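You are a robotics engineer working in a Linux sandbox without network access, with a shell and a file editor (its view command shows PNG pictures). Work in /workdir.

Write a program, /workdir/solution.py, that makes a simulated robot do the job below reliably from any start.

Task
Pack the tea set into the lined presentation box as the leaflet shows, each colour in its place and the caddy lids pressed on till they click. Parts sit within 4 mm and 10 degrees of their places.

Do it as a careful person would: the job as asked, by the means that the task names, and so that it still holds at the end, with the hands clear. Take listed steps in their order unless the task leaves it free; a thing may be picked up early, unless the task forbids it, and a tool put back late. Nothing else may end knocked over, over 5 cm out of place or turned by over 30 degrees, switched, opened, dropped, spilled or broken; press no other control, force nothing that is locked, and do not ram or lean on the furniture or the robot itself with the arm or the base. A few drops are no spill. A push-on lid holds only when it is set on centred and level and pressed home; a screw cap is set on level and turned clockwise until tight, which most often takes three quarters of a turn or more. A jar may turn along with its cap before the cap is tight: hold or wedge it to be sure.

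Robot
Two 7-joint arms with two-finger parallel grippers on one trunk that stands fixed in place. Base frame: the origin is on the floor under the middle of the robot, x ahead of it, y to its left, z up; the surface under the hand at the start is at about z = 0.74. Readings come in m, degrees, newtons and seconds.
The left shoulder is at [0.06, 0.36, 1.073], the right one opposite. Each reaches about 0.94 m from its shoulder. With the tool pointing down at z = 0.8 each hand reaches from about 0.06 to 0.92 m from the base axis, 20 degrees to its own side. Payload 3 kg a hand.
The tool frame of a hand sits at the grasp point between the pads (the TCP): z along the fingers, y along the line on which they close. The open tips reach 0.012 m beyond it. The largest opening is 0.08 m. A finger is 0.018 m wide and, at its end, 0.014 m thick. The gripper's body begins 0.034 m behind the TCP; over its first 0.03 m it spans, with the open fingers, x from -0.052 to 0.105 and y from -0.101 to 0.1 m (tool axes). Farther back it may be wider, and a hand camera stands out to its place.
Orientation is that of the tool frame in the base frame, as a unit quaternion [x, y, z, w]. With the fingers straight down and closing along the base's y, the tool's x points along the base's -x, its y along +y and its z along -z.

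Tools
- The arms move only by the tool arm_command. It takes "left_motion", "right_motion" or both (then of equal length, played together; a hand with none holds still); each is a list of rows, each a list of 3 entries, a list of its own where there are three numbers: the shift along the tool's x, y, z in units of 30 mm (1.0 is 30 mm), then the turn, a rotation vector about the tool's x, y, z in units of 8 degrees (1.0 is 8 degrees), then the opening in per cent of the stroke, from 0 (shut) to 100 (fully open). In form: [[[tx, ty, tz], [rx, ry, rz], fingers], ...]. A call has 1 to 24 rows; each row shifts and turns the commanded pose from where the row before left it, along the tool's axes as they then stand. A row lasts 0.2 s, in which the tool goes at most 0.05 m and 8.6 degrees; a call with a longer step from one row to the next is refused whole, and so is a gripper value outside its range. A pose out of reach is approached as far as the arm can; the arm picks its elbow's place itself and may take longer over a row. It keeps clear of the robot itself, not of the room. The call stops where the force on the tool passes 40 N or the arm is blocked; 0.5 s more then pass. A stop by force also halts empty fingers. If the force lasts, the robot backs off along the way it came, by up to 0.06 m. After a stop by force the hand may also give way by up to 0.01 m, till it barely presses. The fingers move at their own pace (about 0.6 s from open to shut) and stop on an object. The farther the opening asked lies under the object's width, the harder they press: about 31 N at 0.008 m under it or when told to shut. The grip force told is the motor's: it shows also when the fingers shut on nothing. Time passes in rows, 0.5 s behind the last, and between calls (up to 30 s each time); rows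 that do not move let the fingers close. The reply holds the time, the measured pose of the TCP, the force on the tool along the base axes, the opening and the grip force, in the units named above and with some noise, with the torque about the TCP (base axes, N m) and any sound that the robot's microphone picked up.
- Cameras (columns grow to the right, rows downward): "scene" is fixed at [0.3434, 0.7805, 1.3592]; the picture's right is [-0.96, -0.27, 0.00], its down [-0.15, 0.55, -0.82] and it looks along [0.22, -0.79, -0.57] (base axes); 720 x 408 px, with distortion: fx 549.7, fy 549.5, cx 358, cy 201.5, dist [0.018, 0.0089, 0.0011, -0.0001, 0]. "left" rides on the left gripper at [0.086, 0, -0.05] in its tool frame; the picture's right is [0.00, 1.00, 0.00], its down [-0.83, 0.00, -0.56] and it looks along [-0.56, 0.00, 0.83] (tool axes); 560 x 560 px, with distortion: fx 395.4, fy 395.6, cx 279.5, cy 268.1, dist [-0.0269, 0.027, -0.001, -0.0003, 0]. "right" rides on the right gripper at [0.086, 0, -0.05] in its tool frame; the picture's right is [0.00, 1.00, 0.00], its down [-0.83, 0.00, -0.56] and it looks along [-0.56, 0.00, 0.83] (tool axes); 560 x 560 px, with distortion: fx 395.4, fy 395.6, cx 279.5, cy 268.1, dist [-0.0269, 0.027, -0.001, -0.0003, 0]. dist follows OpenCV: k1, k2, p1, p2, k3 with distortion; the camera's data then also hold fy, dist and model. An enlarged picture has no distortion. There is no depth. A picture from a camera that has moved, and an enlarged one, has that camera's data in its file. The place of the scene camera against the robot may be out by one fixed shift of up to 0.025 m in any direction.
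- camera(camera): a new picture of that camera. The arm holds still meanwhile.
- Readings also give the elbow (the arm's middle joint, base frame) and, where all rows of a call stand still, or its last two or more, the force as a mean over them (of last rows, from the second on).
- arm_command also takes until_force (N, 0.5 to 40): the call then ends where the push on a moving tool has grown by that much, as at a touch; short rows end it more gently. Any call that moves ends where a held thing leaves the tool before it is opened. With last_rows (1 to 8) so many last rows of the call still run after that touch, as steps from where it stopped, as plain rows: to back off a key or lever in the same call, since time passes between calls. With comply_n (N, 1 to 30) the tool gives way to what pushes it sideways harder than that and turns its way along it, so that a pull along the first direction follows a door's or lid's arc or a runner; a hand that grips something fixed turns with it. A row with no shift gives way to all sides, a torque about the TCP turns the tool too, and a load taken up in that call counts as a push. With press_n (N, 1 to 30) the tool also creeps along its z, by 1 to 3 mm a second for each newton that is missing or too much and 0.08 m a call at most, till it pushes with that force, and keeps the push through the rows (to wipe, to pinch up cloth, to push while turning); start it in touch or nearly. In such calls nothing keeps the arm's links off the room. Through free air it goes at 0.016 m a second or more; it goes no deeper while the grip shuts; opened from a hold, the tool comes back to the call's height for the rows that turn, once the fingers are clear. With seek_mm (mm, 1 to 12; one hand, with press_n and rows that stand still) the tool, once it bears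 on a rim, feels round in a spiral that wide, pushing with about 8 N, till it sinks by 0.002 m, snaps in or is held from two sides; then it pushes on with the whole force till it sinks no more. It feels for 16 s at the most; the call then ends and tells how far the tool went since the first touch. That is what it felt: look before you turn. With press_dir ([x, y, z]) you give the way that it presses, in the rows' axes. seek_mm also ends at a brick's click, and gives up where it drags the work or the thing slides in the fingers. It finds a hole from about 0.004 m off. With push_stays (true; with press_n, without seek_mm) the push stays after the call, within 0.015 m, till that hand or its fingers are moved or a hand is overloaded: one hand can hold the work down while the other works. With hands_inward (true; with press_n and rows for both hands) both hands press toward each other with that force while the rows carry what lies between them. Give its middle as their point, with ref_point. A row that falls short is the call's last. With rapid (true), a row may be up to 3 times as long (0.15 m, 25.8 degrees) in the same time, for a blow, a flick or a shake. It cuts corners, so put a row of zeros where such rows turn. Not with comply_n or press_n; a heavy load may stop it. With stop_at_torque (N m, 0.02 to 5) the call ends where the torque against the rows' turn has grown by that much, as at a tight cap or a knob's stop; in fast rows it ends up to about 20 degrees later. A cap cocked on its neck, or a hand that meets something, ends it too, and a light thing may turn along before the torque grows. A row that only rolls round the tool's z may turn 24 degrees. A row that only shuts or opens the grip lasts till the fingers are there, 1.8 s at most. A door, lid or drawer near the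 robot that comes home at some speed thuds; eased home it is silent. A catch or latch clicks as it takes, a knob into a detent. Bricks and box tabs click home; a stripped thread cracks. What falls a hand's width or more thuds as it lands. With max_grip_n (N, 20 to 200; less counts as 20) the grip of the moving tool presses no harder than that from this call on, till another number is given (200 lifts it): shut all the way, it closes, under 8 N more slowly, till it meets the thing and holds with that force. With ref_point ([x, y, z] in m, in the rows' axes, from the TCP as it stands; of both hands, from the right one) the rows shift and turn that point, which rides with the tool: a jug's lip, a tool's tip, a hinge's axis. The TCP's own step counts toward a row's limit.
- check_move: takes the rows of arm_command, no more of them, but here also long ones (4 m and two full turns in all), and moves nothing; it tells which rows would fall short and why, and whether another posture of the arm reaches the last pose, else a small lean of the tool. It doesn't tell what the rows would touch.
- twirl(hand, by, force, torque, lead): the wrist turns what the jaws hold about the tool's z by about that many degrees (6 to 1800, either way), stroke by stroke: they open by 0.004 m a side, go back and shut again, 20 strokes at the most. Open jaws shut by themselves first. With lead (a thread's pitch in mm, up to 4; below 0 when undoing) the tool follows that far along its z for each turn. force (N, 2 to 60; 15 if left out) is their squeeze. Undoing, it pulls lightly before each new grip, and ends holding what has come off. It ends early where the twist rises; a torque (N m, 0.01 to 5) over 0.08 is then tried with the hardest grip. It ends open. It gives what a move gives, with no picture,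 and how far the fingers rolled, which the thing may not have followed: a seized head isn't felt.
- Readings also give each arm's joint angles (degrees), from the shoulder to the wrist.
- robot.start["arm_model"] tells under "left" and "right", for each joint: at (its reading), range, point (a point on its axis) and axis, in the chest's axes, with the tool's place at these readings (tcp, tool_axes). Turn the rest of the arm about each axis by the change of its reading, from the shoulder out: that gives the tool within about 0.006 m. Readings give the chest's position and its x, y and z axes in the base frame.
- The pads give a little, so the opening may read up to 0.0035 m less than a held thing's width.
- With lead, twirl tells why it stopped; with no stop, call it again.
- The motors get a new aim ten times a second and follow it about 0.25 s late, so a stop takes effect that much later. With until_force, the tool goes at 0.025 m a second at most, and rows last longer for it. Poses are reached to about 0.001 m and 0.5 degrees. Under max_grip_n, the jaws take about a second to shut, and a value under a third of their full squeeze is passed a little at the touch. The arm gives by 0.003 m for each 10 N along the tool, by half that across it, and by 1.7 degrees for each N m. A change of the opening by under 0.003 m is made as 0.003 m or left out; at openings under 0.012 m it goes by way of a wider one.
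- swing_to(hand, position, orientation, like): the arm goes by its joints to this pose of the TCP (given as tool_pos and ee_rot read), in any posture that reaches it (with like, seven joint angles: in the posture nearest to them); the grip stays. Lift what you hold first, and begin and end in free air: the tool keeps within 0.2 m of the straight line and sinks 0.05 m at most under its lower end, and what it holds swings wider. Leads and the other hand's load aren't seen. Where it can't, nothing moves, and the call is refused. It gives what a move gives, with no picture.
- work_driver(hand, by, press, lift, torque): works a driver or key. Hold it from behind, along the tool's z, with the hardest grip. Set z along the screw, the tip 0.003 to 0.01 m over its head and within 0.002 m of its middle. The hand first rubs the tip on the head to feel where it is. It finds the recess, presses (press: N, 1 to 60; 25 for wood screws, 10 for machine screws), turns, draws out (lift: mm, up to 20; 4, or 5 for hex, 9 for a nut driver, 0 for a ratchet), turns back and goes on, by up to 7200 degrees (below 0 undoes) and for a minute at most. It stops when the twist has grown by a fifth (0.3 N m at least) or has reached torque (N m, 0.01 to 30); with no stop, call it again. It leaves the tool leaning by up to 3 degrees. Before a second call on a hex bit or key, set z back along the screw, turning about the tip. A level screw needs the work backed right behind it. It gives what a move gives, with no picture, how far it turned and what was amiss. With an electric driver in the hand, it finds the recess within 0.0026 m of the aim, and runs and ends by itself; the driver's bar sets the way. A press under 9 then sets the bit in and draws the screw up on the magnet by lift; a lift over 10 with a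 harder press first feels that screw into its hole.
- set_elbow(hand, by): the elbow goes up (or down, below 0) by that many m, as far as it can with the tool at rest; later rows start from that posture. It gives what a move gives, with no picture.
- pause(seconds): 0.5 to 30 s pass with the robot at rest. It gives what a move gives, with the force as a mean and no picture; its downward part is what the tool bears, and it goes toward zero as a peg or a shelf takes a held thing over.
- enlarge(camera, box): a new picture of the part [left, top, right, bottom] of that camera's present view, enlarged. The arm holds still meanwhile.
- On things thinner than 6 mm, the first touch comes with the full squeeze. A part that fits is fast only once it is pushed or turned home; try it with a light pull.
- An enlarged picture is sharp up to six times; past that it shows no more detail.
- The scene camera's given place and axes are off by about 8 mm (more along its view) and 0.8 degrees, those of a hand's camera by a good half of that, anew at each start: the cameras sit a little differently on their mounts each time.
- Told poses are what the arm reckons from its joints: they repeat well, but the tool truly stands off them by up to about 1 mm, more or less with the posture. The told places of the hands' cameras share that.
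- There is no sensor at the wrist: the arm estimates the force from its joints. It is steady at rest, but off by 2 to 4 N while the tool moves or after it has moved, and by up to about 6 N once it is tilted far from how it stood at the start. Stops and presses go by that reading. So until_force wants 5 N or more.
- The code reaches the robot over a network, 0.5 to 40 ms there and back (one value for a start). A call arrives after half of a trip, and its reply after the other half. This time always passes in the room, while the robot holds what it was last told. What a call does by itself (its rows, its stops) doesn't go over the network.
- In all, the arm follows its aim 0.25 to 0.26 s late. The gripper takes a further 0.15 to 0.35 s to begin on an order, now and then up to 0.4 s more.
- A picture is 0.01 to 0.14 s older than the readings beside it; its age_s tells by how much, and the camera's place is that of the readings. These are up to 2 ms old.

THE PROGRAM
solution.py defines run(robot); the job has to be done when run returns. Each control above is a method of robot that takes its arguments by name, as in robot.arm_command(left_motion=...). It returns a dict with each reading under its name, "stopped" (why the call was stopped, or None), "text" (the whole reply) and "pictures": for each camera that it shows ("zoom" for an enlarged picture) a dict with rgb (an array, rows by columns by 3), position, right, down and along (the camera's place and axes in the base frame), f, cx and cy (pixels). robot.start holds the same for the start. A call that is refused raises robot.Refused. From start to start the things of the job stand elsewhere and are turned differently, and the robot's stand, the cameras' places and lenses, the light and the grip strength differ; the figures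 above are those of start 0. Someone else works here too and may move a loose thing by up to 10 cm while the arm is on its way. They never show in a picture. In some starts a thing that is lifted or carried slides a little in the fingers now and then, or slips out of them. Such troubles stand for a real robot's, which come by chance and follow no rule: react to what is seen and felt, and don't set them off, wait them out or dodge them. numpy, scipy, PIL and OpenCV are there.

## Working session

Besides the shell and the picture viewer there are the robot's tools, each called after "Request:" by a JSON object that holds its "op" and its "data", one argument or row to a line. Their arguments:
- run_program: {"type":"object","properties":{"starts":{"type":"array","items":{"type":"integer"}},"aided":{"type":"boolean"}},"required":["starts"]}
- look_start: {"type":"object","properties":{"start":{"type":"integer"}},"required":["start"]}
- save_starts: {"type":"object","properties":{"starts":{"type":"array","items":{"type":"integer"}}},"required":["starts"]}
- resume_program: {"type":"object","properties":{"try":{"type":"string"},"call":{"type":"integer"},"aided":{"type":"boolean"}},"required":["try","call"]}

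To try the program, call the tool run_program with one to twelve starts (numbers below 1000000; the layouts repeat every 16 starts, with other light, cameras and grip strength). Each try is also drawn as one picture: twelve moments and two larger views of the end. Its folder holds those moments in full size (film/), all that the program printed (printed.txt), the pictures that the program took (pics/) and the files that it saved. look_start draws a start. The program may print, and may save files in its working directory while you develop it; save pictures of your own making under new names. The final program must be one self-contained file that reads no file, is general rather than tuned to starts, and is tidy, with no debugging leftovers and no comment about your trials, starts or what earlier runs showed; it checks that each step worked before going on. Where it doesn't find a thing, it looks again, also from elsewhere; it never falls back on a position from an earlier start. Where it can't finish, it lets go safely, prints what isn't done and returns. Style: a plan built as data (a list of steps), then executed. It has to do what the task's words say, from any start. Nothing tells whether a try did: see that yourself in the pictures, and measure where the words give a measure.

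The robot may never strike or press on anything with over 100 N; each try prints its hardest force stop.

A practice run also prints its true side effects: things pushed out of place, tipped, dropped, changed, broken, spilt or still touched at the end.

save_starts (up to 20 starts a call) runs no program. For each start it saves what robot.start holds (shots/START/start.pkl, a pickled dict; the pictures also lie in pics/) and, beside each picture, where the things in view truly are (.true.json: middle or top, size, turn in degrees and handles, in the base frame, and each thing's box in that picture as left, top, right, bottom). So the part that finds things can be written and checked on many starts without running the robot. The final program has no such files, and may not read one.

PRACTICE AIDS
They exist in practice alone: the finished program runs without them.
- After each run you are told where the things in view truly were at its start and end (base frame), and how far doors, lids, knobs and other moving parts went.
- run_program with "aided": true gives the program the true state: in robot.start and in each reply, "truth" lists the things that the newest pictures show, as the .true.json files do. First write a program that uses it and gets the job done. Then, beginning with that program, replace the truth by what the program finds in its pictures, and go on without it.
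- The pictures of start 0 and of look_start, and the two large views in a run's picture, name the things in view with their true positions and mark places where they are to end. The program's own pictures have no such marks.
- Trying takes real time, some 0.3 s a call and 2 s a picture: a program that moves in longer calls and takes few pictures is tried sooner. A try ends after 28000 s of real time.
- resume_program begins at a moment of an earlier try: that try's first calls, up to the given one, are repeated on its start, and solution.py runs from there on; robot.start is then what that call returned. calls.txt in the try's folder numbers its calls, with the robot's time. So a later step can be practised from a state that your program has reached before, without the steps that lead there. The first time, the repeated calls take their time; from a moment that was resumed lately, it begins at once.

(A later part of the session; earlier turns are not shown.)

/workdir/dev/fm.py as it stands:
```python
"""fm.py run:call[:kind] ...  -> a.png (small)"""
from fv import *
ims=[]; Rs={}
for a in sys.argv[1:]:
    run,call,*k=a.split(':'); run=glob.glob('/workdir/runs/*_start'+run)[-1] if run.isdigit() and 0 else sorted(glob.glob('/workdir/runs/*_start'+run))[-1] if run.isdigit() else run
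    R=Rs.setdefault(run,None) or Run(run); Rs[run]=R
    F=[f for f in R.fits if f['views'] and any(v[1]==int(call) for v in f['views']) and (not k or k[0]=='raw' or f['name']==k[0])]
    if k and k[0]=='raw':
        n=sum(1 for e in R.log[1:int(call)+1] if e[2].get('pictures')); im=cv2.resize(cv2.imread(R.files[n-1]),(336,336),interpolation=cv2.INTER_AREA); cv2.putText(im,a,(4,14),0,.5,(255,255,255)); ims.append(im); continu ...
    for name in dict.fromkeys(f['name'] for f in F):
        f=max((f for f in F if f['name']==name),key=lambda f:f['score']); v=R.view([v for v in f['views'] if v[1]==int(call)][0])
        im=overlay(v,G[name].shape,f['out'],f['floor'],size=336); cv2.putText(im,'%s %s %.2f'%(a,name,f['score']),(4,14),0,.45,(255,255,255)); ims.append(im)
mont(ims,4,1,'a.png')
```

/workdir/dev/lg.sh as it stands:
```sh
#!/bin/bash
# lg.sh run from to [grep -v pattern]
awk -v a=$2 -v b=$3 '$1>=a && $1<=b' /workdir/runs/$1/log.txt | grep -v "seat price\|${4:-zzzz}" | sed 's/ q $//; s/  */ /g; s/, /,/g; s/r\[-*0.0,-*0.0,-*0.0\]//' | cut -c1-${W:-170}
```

```bash
cd /workdir && dev/lg.sh 030_start11 37 63 "pin" | cut -c1-150; grep "TEXT" runs/030_start11/log.txt | grep -v "snap$\|row 1$" | cut -c1-250
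```

```text
 37 50.3 r move n13 z 306.4 err [0.2,0.1,0.1] 0.2deg w 79.9 F [1.1,-1.0,0.6] q [-24.0,4.0,7.0,118.0,-17.0,59.0,-83.0]
 38 50.3 STOCK 24s table 0.74 lost [] box [0.6813,-0.05,0.74]
 38 50.3 == CHOOSE pitcher right direct price 6.3 [0.84,0.005,0.793] [43.0,21.0,-0.0] open 68.0 0.2s
 39 79.1 r move n17 z 123.3 err [0.3,0.2,-0.1] 0.3deg w 68.1 F [-1.0,0.3,-1.6] q [18.0,70.0,13.0,45.0,-6.0,46.0,-19.0]
 40 79.1 fit PITCHER pic [40] score 0.90 seen 1.00 d[1.1,-3.5,0.0] r[0.0,0.0,2.3]
 40 79.1 !! TROUBLE the pitcher needs another grasp
 40 79.1 == CHOOSE teapot left direct price 3.2 [0.855,0.244,0.77] [24.0,7.0,0.0] open 79.2 0.5s
 41 84.4 r move n18 z 337.0 err [-0.5,-1.7,-3.0] 0.3deg w 68.1 F [0.5,-0.5,0.6] q [-13.0,-39.0,-6.0,154.0,-4.0,65.0,-16.0]
 42 85.5 r move n3 z 339.8 err [0.5,0.1,-0.2] 0.3deg w 68.1 F [0.5,-1.2,0.8]
 43 89.5 l move n17 z 103.1 err [1.7,-0.3,3.6] 0.4deg w 79.9 F [-0.3,0.1,-0.3] q [2.0,62.0,12.0,56.0,-17.0,56.0,40.0]
 44 90.6 l move n3 z 99.5 err [-0.4,0.1,-0.0] 0.4deg w 79.9 F [-1.4,1.3,1.1]
 45 90.6 fit TEAPOT pic [45] score 0.75 seen 1.00 d[1.2,-0.5,0.0] r[0.0,0.0,-0.4]
 45 90.6 fit TEAPOT pic [45] score 0.68 seen 1.00 d[-0.2,-0.0,0.0] r[0.0,0.0,4.3]
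 45 90.6 final teapot left direct price 2.2 [0.855,0.245,0.77] [24.0,7.0,0.0] open 79.2 0.3s
 46 93.3 l feel n10 z 55.6 err [-0.1,-0.0,0.1] 0.5deg w 79.9 F [-1.3,0.2,2.7]
 47 95.8 l feel n10 z 29.7 err [0.2,0.5,0.2] 0.2deg w 79.9 F [-1.4,-0.7,1.9]
 48 97.4 l move n1 z 29.7 err [0.0,-0.1,0.0] 0.1deg w 60.7 F [-1.5,-0.7,1.7]
 49 98.9 l move n5 z 59.4 err [-0.1,-0.1,-0.3] 0.0deg w 60.7 F [-0.9,-0.9,-1.0]
 51 106.0 l move n30 z 82.0 err [0.3,0.6,0.5] 0.3deg w 60.7 F [-0.9,-2.0,-1.1] q [10.0,73.0,40.0,47.0,-33.0,71.0,-100.0]
 52 106.0 fit TEAPOT pic [52] score 0.61 seen 0.33 held d[-0.4,0.5,-0.7] r[0.0,0.8,0.3]
 52 106.0 fit held of 142 d[-0.7,1.6,1.1] r[2.8,2.4,-3.0]
 52 106.0 fit BOX pic [52] score 0.96 seen 0.11 d[1.2,-1.9,0.7] r[0.0,0.0,-0.1]
 53 112.2 l feel n8 z 58.9 err [0.1,-0.1,-0.2] 0.4deg w 60.7 F [-0.8,-0.3,0.0]
 54 115.3 l feel n12 STOP z 40.1 err [0.5,-0.0,3.5] 0.5deg w 60.7 F [-0.7,-0.8,1.8]
 55 116.9 l move n1 z 40.1 err [-0.5,0.3,0.0] 0.0deg w 68.8 F [-0.7,-1.2,1.8]
 56 119.0 l move n8 z 110.3 err [0.4,-0.3,0.2] 0.1deg w 68.8 F [-0.5,1.3,-0.4]
 57 119.0 fit BOX pic [57] score 0.99 seen 0.54 d[-0.0,0.1,0.6] 
 57 119.0 fit TEAPOT pic [57] score 0.82 seen 1.00 d[0.0,-0.5,0.0] r[0.0,0.0,2.4]
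 57 119.0 fit TEAPOT pic [57] score 0.75 seen 1.00 d[-0.1,-0.0,0.0] r[0.0,0.0,6.1]
 57 119.0 fit TEAPOT pic [57] score 0.83 seen 1.00 d[-0.5,0.0,-2.3] r[0.0,0.0,2.3]
 57 119.0 fit TEAPOT pic [57] score 0.78 seen 1.00 d[-0.1,0.0,-0.0] r[0.0,0.0,0.9]
 57 119.0 fit TEAPOT pic [57] score 0.50 seen 1.00 d[-1.8,1.6,-0.3] r[0.0,0.0,-0.5]
 57 119.0 fit TEAPOT pic [57] score 0.47 seen 1.00 d[-2.3,2.0,-3.0] r[0.0,0.0,-1.0]
 57 119.0 == CHOOSE pitcher left RELAY price 6.9 [0.843,0.007,0.782] [-202.0,-27.0,0.0] open 68.0 0.6s
 58 121.5 TEXT left hand out of reach,approached as far as the arm can: row 1
 59 125.9 l move n19 z 112.0 err [-0.1,-0.7,-0.3] 0.2deg w 68.8 F [-0.5,0.6,2.1] q [13.0,66.0,20.0,58.0,-29.0,33.0,-165.0]
 60 125.9 fit PITCHER pic [60] score 0.97 seen 1.00 d[-0.5,3.9,0.0] r[0.0,0.0,0.3]
 60 125.9 final pitcher left RELAY price 6.2 [0.839,0.005,0.782] [-202.0,-27.0,0.0] open 68.0 0.2s
 61 128.5 l feel n10 z 68.7 err [-0.1,1.0,0.4] 0.4deg w 68.8 F [-0.5,-0.9,1.8]
 62 130.3 l feel n10 STOP z 62.4 err [0.3,-0.5,20.1] 0.2deg w 68.8 F [-1.0,-0.1,2.6]
 62 130.3 !! TROUBLE the pitcher could not be gripped
 63 132.2 l move n7 z 118.9 err [-0.8,-0.1,-1.1] 0.3deg w 68.8 F [-0.7,0.6,-0.5]
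 63 132.2 >> find
 100  214.1    TEXT heard: thud
 346  708.4    TEXT stopped in row 1 (left hand): the force on the tool passed its limit at 40 N (the readings are from after the stop); the commanded pose is now the measured one
```

```bash
cd /workdir && dev/lg.sh 030_start3 72 91 "pin" | cut -c1-130; echo;  dev/lg.sh 030_start3 421 431 "pin" | cut -c1-130
```

```text
 72 147.7 l move n1 z 28.3 err [-0.1,0.0,0.0] 0.0deg w 61.9 F [-0.4,-0.3,0.4]
 73 149.2 l move n5 z 58.2 err [0.0,0.1,-0.1] 0.0deg w 61.9 F [0.3,-0.7,-0.4]
 74 154.0 l move n21 z 80.3 err [0.6,-0.4,-0.4] 0.3deg w 61.9 F [-0.7,-0.4,-0.4] q [40.0,61.0,-17.0,62.0,18.0,59.0,67.0]
 75 154.0 fit TEAPOT pic [75] score 0.74 seen 0.55 held d[1.0,-1.0,-0.8] r[-0.0,-0.2,1.8]
 75 154.0 fit held of 7 d[1.3,0.0,0.8] r[0.1,0.1,-1.8]
 75 154.0 fit BOX pic [75] score 0.94 seen 0.13 d[1.1,-0.3,-0.1] 
 76 156.0 l feel n6 z 58.2 err [-0.1,-0.2,0.6] 0.5deg w 61.6 F [-0.7,-0.1,0.5]
 77 159.3 l feel n13 STOP z 40.6 err [0.5,-0.0,5.5] 0.4deg w 61.6 F [0.7,0.0,-0.2]
 78 160.7 l move n1 z 40.6 err [-0.5,-0.1,0.0] 0.7deg w 69.7 F [-0.1,-0.4,-0.8]
 79 162.8 l move n8 z 111.0 err [0.0,0.4,0.4] 0.0deg w 69.7 F [0.2,-0.4,0.1]
 80 162.8 fit BOX pic [80] score 0.97 seen 0.22 d[-0.0,0.1,0.3] 
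 80 162.8 fit TEAPOT pic [80] score 0.52 seen 1.00 d[-0.1,0.9,0.0] r[0.0,0.0,6.5]
 80 162.8 fit TEAPOT pic [80] score 0.52 seen 1.00 d[-0.1,-0.0,0.0] r[0.0,0.0,8.9]
 80 162.8 fit TEAPOT pic [80] score 0.60 seen 1.00 d[2.1,-0.0,-0.7] r[0.0,0.0,6.6]
 80 162.8 fit TEAPOT pic [80] score 0.65 seen 1.00 d[0.1,-0.0,-0.2] r[0.0,0.0,-1.3]
 80 162.8 fit TEAPOT pic [80] score 0.49 seen 1.00 d[1.0,-1.7,-2.0] r[0.0,0.0,6.7]
 80 162.8 fit TEAPOT pic [80] score 0.65 seen 1.00 d[-1.4,-1.4,-2.7] r[0.0,0.0,-1.5]
 80 162.8 fit TEAPOT pic [80] score 0.47 seen 1.00 d[4.6,-1.5,-1.3] r[0.0,0.0,-0.9]
 80 162.8 fit TEAPOT pic [80] score 0.53 seen 1.00 d[2.9,1.6,-1.8] r[0.0,0.0,2.7]
 81 167.2 l move n17 z 338.3 err [1.5,2.4,-1.7] 0.4deg w 69.7 F [0.0,-1.2,0.0] q [20.0,-47.0,-35.0,152.0,-26.0,71.0,3.0]
 82 168.4 l move n3 z 340.4 err [0.3,-0.3,0.4] 0.3deg w 69.7 F [0.7,-0.5,-0.4]
 84 174.8 r move n26 z 140.3 err [-0.2,0.3,-0.1] 0.2deg w 80.0 F [-1.3,1.1,-0.5] q [20.0,39.0,13.0,97.0,-54.0,34.0,-94.0]
 87 181.1 r move n26 z 144.6 err [-0.0,-0.2,0.0] 0.3deg w 80.0 F [-0.8,0.9,-0.2] q [26.0,47.0,2.0,74.0,-0.0,60.0,28.0]
 89 183.2 r move n8 z 145.9 err [0.2,0.5,0.1] 0.4deg w 80.0 F [-0.4,0.7,0.1]
 90 183.2 fit BOX pic [85,88,90] score 0.93 seen 1.10 d[-0.2,0.5,0.2] 
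 90 183.2 fit TEAPOT pic [85,88,90] score 0.59 seen 3.00 d[-0.9,0.3,0.0] r[0.0,0.0,-3.6]
 90 183.2 fit TEAPOT pic [85,88,90] score 0.62 seen 3.00 d[-0.1,0.7,-0.0] r[0.0,0.0,-2.3]
 90 183.2 fit TEAPOT pic [85,88,90] score 0.57 seen 3.00 d[-1.0,0.2,-1.6] r[0.0,0.0,-3.3]
 90 183.2 fit TEAPOT pic [85,88,90] score 0.48 seen 3.00 d[0.8,0.5,-0.9] r[0.0,0.0,-1.4]
 90 183.2 fit TEAPOT pic [85,88,90] score 0.59 seen 3.00 d[-0.1,0.0,0.0] 
 90 183.2 !! TROUBLE the teapot does not sit right
 90 183.2 == TIDY teapot right direct price 1.3 [0.732,-0.018,0.782] [-22.0,-0.0,0.0] open 79.2 0.1s
 91 185.5 r move n5 z 111.7 err [-0.5,-0.3,-0.0] 0.4deg w 80.0 F [-0.9,1.5,0.2]

 421 854.5 fit BOX pic [421] score 0.98 seen 0.15 d[0.1,-0.2,0.7] 
 421 854.5 fit COASTER pic [421] score 0.78 seen 1.00 d[0.6,-0.3,0.0] r[-0.0,0.2,-0.0]
 421 854.5 fit COASTER pic [421] score 0.89 seen 1.00 d[0.6,-1.4,-1.5] r[0.0,0.2,-0.0]
 421 854.5 fit COASTER pic [421] score 0.67 seen 1.00 d[0.5,0.4,-0.0] r[0.0,-0.0,0.3]
 421 854.5 fit COASTER pic [421] score 0.57 seen 1.00 d[0.7,-0.1,-0.1] r[0.0,0.0,0.1]
 421 854.5 == CHOOSE scoop right RELAY price 29.5 [0.94,-0.375,0.77] [168.0,-35.0,0.0] open 0.0 0.3s
 423 862.8 r move n33 z 100.9 err [0.7,0.7,0.9] 0.3deg w 0.0 F [-0.9,0.3,-0.3] q [-12.0,73.0,22.0,50.0,-47.0,29.0,-145.0]
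 424 862.8 fit SCOOP pic [424] score 0.91 seen 0.83 d[0.3,0.2,0.0] r[0.0,0.0,0.1]
 425 864.6 r move n6 z 59.9 err [0.0,0.8,-0.1] 0.2deg w 0.0 F [-1.7,0.1,1.0]
 426 866.1 r feel n5 z 40.4 err [0.0,-0.1,0.4] 0.4deg w 0.0 F [-0.1,1.0,0.1]
 427 869.5 r feel n15 STOP z 32.2 err [1.5,-0.1,5.2] 0.1deg w 0.0 F [-1.9,1.7,0.9]
 428 874.4 r feel n22 z 30.0 err [-1.6,-0.0,-2.2] 0.2deg w 0.0 F [-0.5,1.1,1.9]
 429 876.5 r move n8 z 99.9 err [0.5,-0.5,-0.1] 0.0deg w 0.0 F [0.3,0.8,0.5]
 430 876.5 fit SCOOP pic [430] score 0.29 seen 0.82 d[-1.6,1.3,0.0] r[0.0,0.0,0.4]
 430 876.5 fit SCOOP pic [430] score 0.32 seen 0.81 d[-1.5,0.0,0.0] 
 430 876.5 >> find
 431 878.5 r move n7 z 253.2 err [-0.3,0.3,0.3] 0.4deg w 80.0 F [-0.8,0.2,-1.2]
```

```bash
cd /workdir && dev/lg.sh 030_start11 340 350 "pin" | cut -c1-130; dev/lg.sh 030_start4 440 460 "pin" | cut -c1-130; cd dev; python3 fm.py 030_start3:80:TEAPOT 030_start3:85:TEAPOT 030_start3:88:TEAPOT 030_start3:90:TEAPOT 030_start11:52:TEAPOT 030_start11:45:TEAPOT 030_start3:75:TEAPOT 030_start11:57:TEAPOT
```

```text
 340 698.5 l move n1 z 27.6 err [0.2,-0.5,-0.4] 0.2deg w 46.6 F [-1.8,0.0,0.6]
 341 700.0 l move n5 z 57.2 err [-0.5,0.0,-0.4] 0.0deg w 46.6 F [-2.7,-0.6,-0.6]
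 342 702.6 l move n10 z 80.2 err [-0.0,0.4,0.6] 0.3deg w 46.6 F [-2.5,-1.8,0.3] q [24.0,43.0,14.0,95.0,-14.0,44.0,76.0]
 343 702.6 fit CUP pic [343] score 0.85 seen 0.75 held d[-0.1,-0.9,0.2] r[0.0,-0.4,-0.0]
 343 702.6 fit held of 7 d[1.0,0.1,-0.2] r[0.4,-0.1,-0.0]
 343 702.6 fit BOX pic [343] score 0.99 seen 0.10 d[-0.2,-0.1,0.2] 
 344 704.5 l feel n6 z 58.8 err [0.2,-0.5,0.3] 0.3deg w 46.6 F [-0.9,-1.2,1.7]
 345 707.4 l feel n12 z 37.9 err [-0.4,-0.2,1.9] 0.2deg w 46.6 F [-1.4,0.3,5.5]
 346 708.4 TEXT stopped in row 1 (left hand): the force on the tool passed its limit at 40 N (the readings are from after the stop
 346 708.4 l move n1 STOP z 36.8 err [-0.3,-0.1,-1.1] 0.1deg w 53.6 F [-0.6,-0.2,2.0]
 347 710.5 l move n8 z 107.0 err [-0.2,-0.1,0.2] 0.1deg w 53.6 F [-1.7,-0.8,0.7]
 348 710.5 fit BOX pic [348] score 1.00 seen 0.13 d[-0.1,-0.1,0.4] r[0.0,0.0,0.1]
 348 710.5 fit CUP pic [348] score 0.92 seen 1.00 d[-0.2,-0.8,0.0] 
 348 710.5 == CHOOSE coaster 1 right direct price 5.1 [0.766,-0.327,0.797] [3.0,-0.0,0.0] open 10.6 2.8s
 349 717.1 l move n16 z 340.7 err [0.0,-1.0,0.7] 0.4deg w 53.6 F [-3.6,-0.1,-0.2] q [-10.0,-39.0,-8.0,153.0,-6.0,66.0,-14.0]
 350 720.3 r move n13 z 129.7 err [1.1,1.0,2.7] 0.4deg w 10.4 F [-0.5,0.2,-0.2] q [5.0,41.0,-3.0,88.0,3.0,50.0,-2.0]
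 440 894.7 r move n13 z 104.4 err [-0.1,0.3,-0.6] 0.2deg w 6.3 F [0.6,1.6,1.4] q [30.0,41.0,-8.0,92.0,10.0,54.0,18.0]
 441 894.7 fit COASTER pic [441] score 0.74 seen 0.64 held d[-1.1,0.1,-1.3] r[-0.0,1.3,0.1]
 441 894.7 fit held of 7 d[0.1,-0.0,1.2] r[1.3,-0.0,-0.1]
 441 894.7 fit BOX pic [441] score 0.98 seen 0.13 d[-0.3,-0.4,0.1] 
 442 896.6 r feel n6 z 81.9 err [0.6,-0.2,-0.1] 0.4deg w 6.3 F [-0.8,0.1,1.8]
 443 899.5 r feel n12 z 62.4 err [-0.2,0.0,2.9] 0.5deg w 6.3 F [-0.5,0.2,5.1]
 444 901.2 r move n1 z 62.5 err [0.1,0.0,0.1] 0.2deg w 8.4 F [0.3,0.5,1.1]
 445 903.3 r move n8 z 129.5 err [0.2,0.4,-3.0] 0.0deg w 8.4 F [-0.6,0.5,0.4]
 446 904.5 r move n3 z 132.6 err [0.0,0.6,0.1] 0.0deg w 8.4 F [-0.5,0.3,0.2]
 447 904.5 fit BOX pic [447] score 0.96 seen 0.16 d[0.0,0.3,-0.3] 
 447 904.5 fit COASTER pic [447] score 0.79 seen 1.00 d[-0.3,0.3,0.0] r[0.0,0.3,0.2]
 447 904.5 fit COASTER pic [447] score 0.89 seen 1.00 d[-0.3,1.2,-1.2] r[0.0,0.3,0.2]
 447 904.5 fit COASTER pic [447] score 0.78 seen 1.00 d[-0.3,0.7,-0.6] r[0.0,0.4,0.1]
 447 904.5 fit COASTER pic [447] score 0.75 seen 1.00 d[-0.2,-0.3,-0.7] r[0.0,0.3,0.1]
 447 904.5 == CHOOSE scoop right direct price 10.3 [0.852,-0.191,0.768] [86.0,21.0,-0.0] open 30.0 0.6s
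 448 908.8 r move n15 z 98.3 err [-0.9,-1.2,-0.1] 0.6deg w 30.3 F [0.3,1.0,1.0] q [-0.0,69.0,18.0,48.0,4.0,62.0,-82.0]
 449 908.8 fit SCOOP pic [449] score 0.88 seen 1.00 d[-0.6,-0.7,0.0] r[0.0,0.0,-0.2]
 449 908.8 final scoop right direct price 9.6 [0.852,-0.19,0.768] [86.0,21.0,0.0] open 30.0 0.4s
 450 911.7 r feel n10 z 54.9 err [-0.3,-0.0,0.5] 0.1deg w 30.3 F [0.6,1.0,1.0]
 451 914.2 r feel n10 z 29.1 err [0.1,0.2,0.7] 0.1deg w 30.3 F [1.2,0.2,1.8]
 452 915.4 r move n1 z 29.1 err [0.0,0.0,0.0] 0.0deg w 14.7 F [1.2,0.1,1.8]
 453 916.9 r move n5 z 59.3 err [0.3,-0.4,0.2] 0.0deg w 14.7 F [-0.2,1.4,-0.6]
 454 920.6 r move n15 z 80.3 err [0.3,1.0,0.2] 0.3deg w 14.7 F [0.6,0.4,1.4] q [-2.0,33.0,26.0,121.0,15.0,22.0,-84.0]
 455 920.6 fit SCOOP pic [455] score 0.87 seen 0.53 held d[0.1,0.0,1.3] r[-0.0,0.5,-0.0]
 455 920.6 fit held of 7 d[-0.2,-0.0,-1.7] r[-0.0,-0.5,0.0]
 455 920.6 fit BOX pic [455] score 0.93 seen 0.08 d[-0.2,0.2,-0.1] r[0.0,0.0,0.1]
 455 920.6 seat None
 455 920.6 seat None
 455 920.6 !! TROUBLE the scoop did not go in
 456 922.5 r move n6 z 119.8 err [-0.5,-0.2,-0.2] 0.0deg w 14.7 F [0.5,-1.0,-0.2]
 456 922.5 >> set_aside
 457 922.5 fit SCOOP pic [457] score 0.84 seen 0.51 held d[-0.1,-0.3,0.2] r[-0.0,-0.1,-0.0]
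 457 922.5 fit held of 7 d[-0.3,0.3,-0.1] r[0.0,0.1,0.0]
 459 929.3 r move n26 z 79.9 err [-0.0,-0.7,0.0] 0.4deg w 14.7 F [-0.5,1.4,1.0] q [8.0,42.0,40.0,106.0,-26.0,65.0,-159.0]
 460 931.7 r feel n9 z 44.1 err [-0.0,0.9,0.2] 0.5deg w 14.7 F [-1.1,0.2,1.7]
```

View /workdir/dev/a.png

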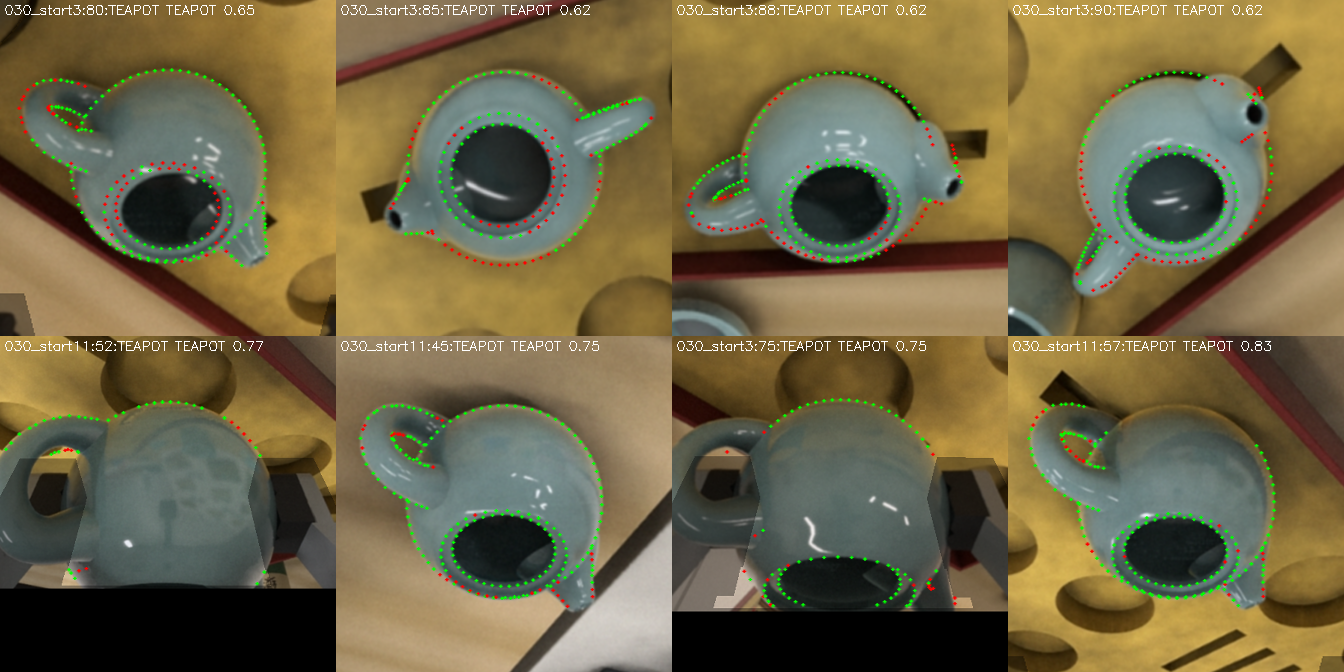

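```bash
cd /workdir; ls; ls src dev; wc -l src/*; cat dev/build.sh
```

```text
__pycache__
dev
pics
runs
shots
solution.py
src
src_bak_c10
src_bak_c11
start0
dev:
T6.pkl
a.png
b.png
box0.npy
box0.py
box1.npy
box1.py
build.sh
c.png
c1.py
c2.py
cal1.py
cal6.pkl
cand0.pkl
cand8.pkl
data.py
debug.py
drop.py
e1.py
e2.py
e3.py
ed.py
el.py
end.py
f2.py
fl.py
fm.py
found
found0
fv.py
h1.py
h2.py
h3.py
h4.py
h5.py
lab.py
lg.sh
lib0.py
lib1.py
m0.png
m1.png
m10.png
m11.png
m12.png
m13.png
m14.png
m15.png
m2.png
m3.png
m4.png
m5.png
m6.png
m7.png
m8.png
m9.png
mkdrop.sh
mkx2.py
model_run.py
mont.py
mosaic.py
o1.txt
o2.txt
opt.py
ov.py
p1.py
p2.py
p3.py
prof.py
pt.py
q.py
q2.py
q3.py
r1.py
rec.py
replay.py
s1.py
scene0.pkl
scene1.pkl
scene10.pkl
scene11.pkl
scene12.pkl
scene13.pkl
scene14.pkl
scene15.pkl
scene2.pkl
scene3.pkl
scene4.pkl
scene5.pkl
scene6.pkl
scene7.pkl
scene8.pkl
scene9.pkl
sites
sites.py
sl.py
sum.sh
sv_017_start23.pkl
sv_017_start24.pkl
sv_017_start25.pkl
sv_017_start26.pkl
sv_017_start27.pkl
sv_017_start30.pkl
sv_017_start31.pkl
sv_017_start35.pkl
sv_018_start47.pkl
sv_019_start48.pkl
sv_019_start49.pkl
sv_019_start50.pkl
sv_019_start52.pkl
sv_019_start63.pkl
sv_023_start68.pkl
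sv_023_start69.pkl
sv_023_start70.pkl
sv_023_start71.pkl
sv_023_start72.pkl
sv_023_start73.pkl
sv_023_start74.pkl
sv_023_start75.pkl
sv_023_start76.pkl
sv_023_start77.pkl
sv_023_start78.pkl
sv_023_start83.pkl
t1.py
t10.py
t2.py
t3.py
t4.py
t5.py
t6.py
t7.py
t8.py
t9.py
v0.py
x1.py
x3.py
x4.py
y1.py
y2.py
y3.py
y4.py
y5.py
y6.py
y7.py
zv.py

src:
00_head.py
10_shapes.py
15_set.py
20_vision.py
30_scene.py
35_strays.py
40_reach.py
50_planner.py
60_hand.py
70_job.py
   167 src/00_head.py
   201 src/10_shapes.py
   219 src/15_set.py
   290 src/20_vision.py
   383 src/30_scene.py
   136 src/35_strays.py
   159 src/40_reach.py
   278 src/50_planner.py
   164 src/60_hand.py
   413 src/70_job.py
  2410 total
#!/bin/bash
cd /workdir; cat src/*.py > solution.py; [ "$1" = debug ] && cat dev/debug.py >> solution.py; python3 -m py_compile solution.py && wc -l solution.py
```

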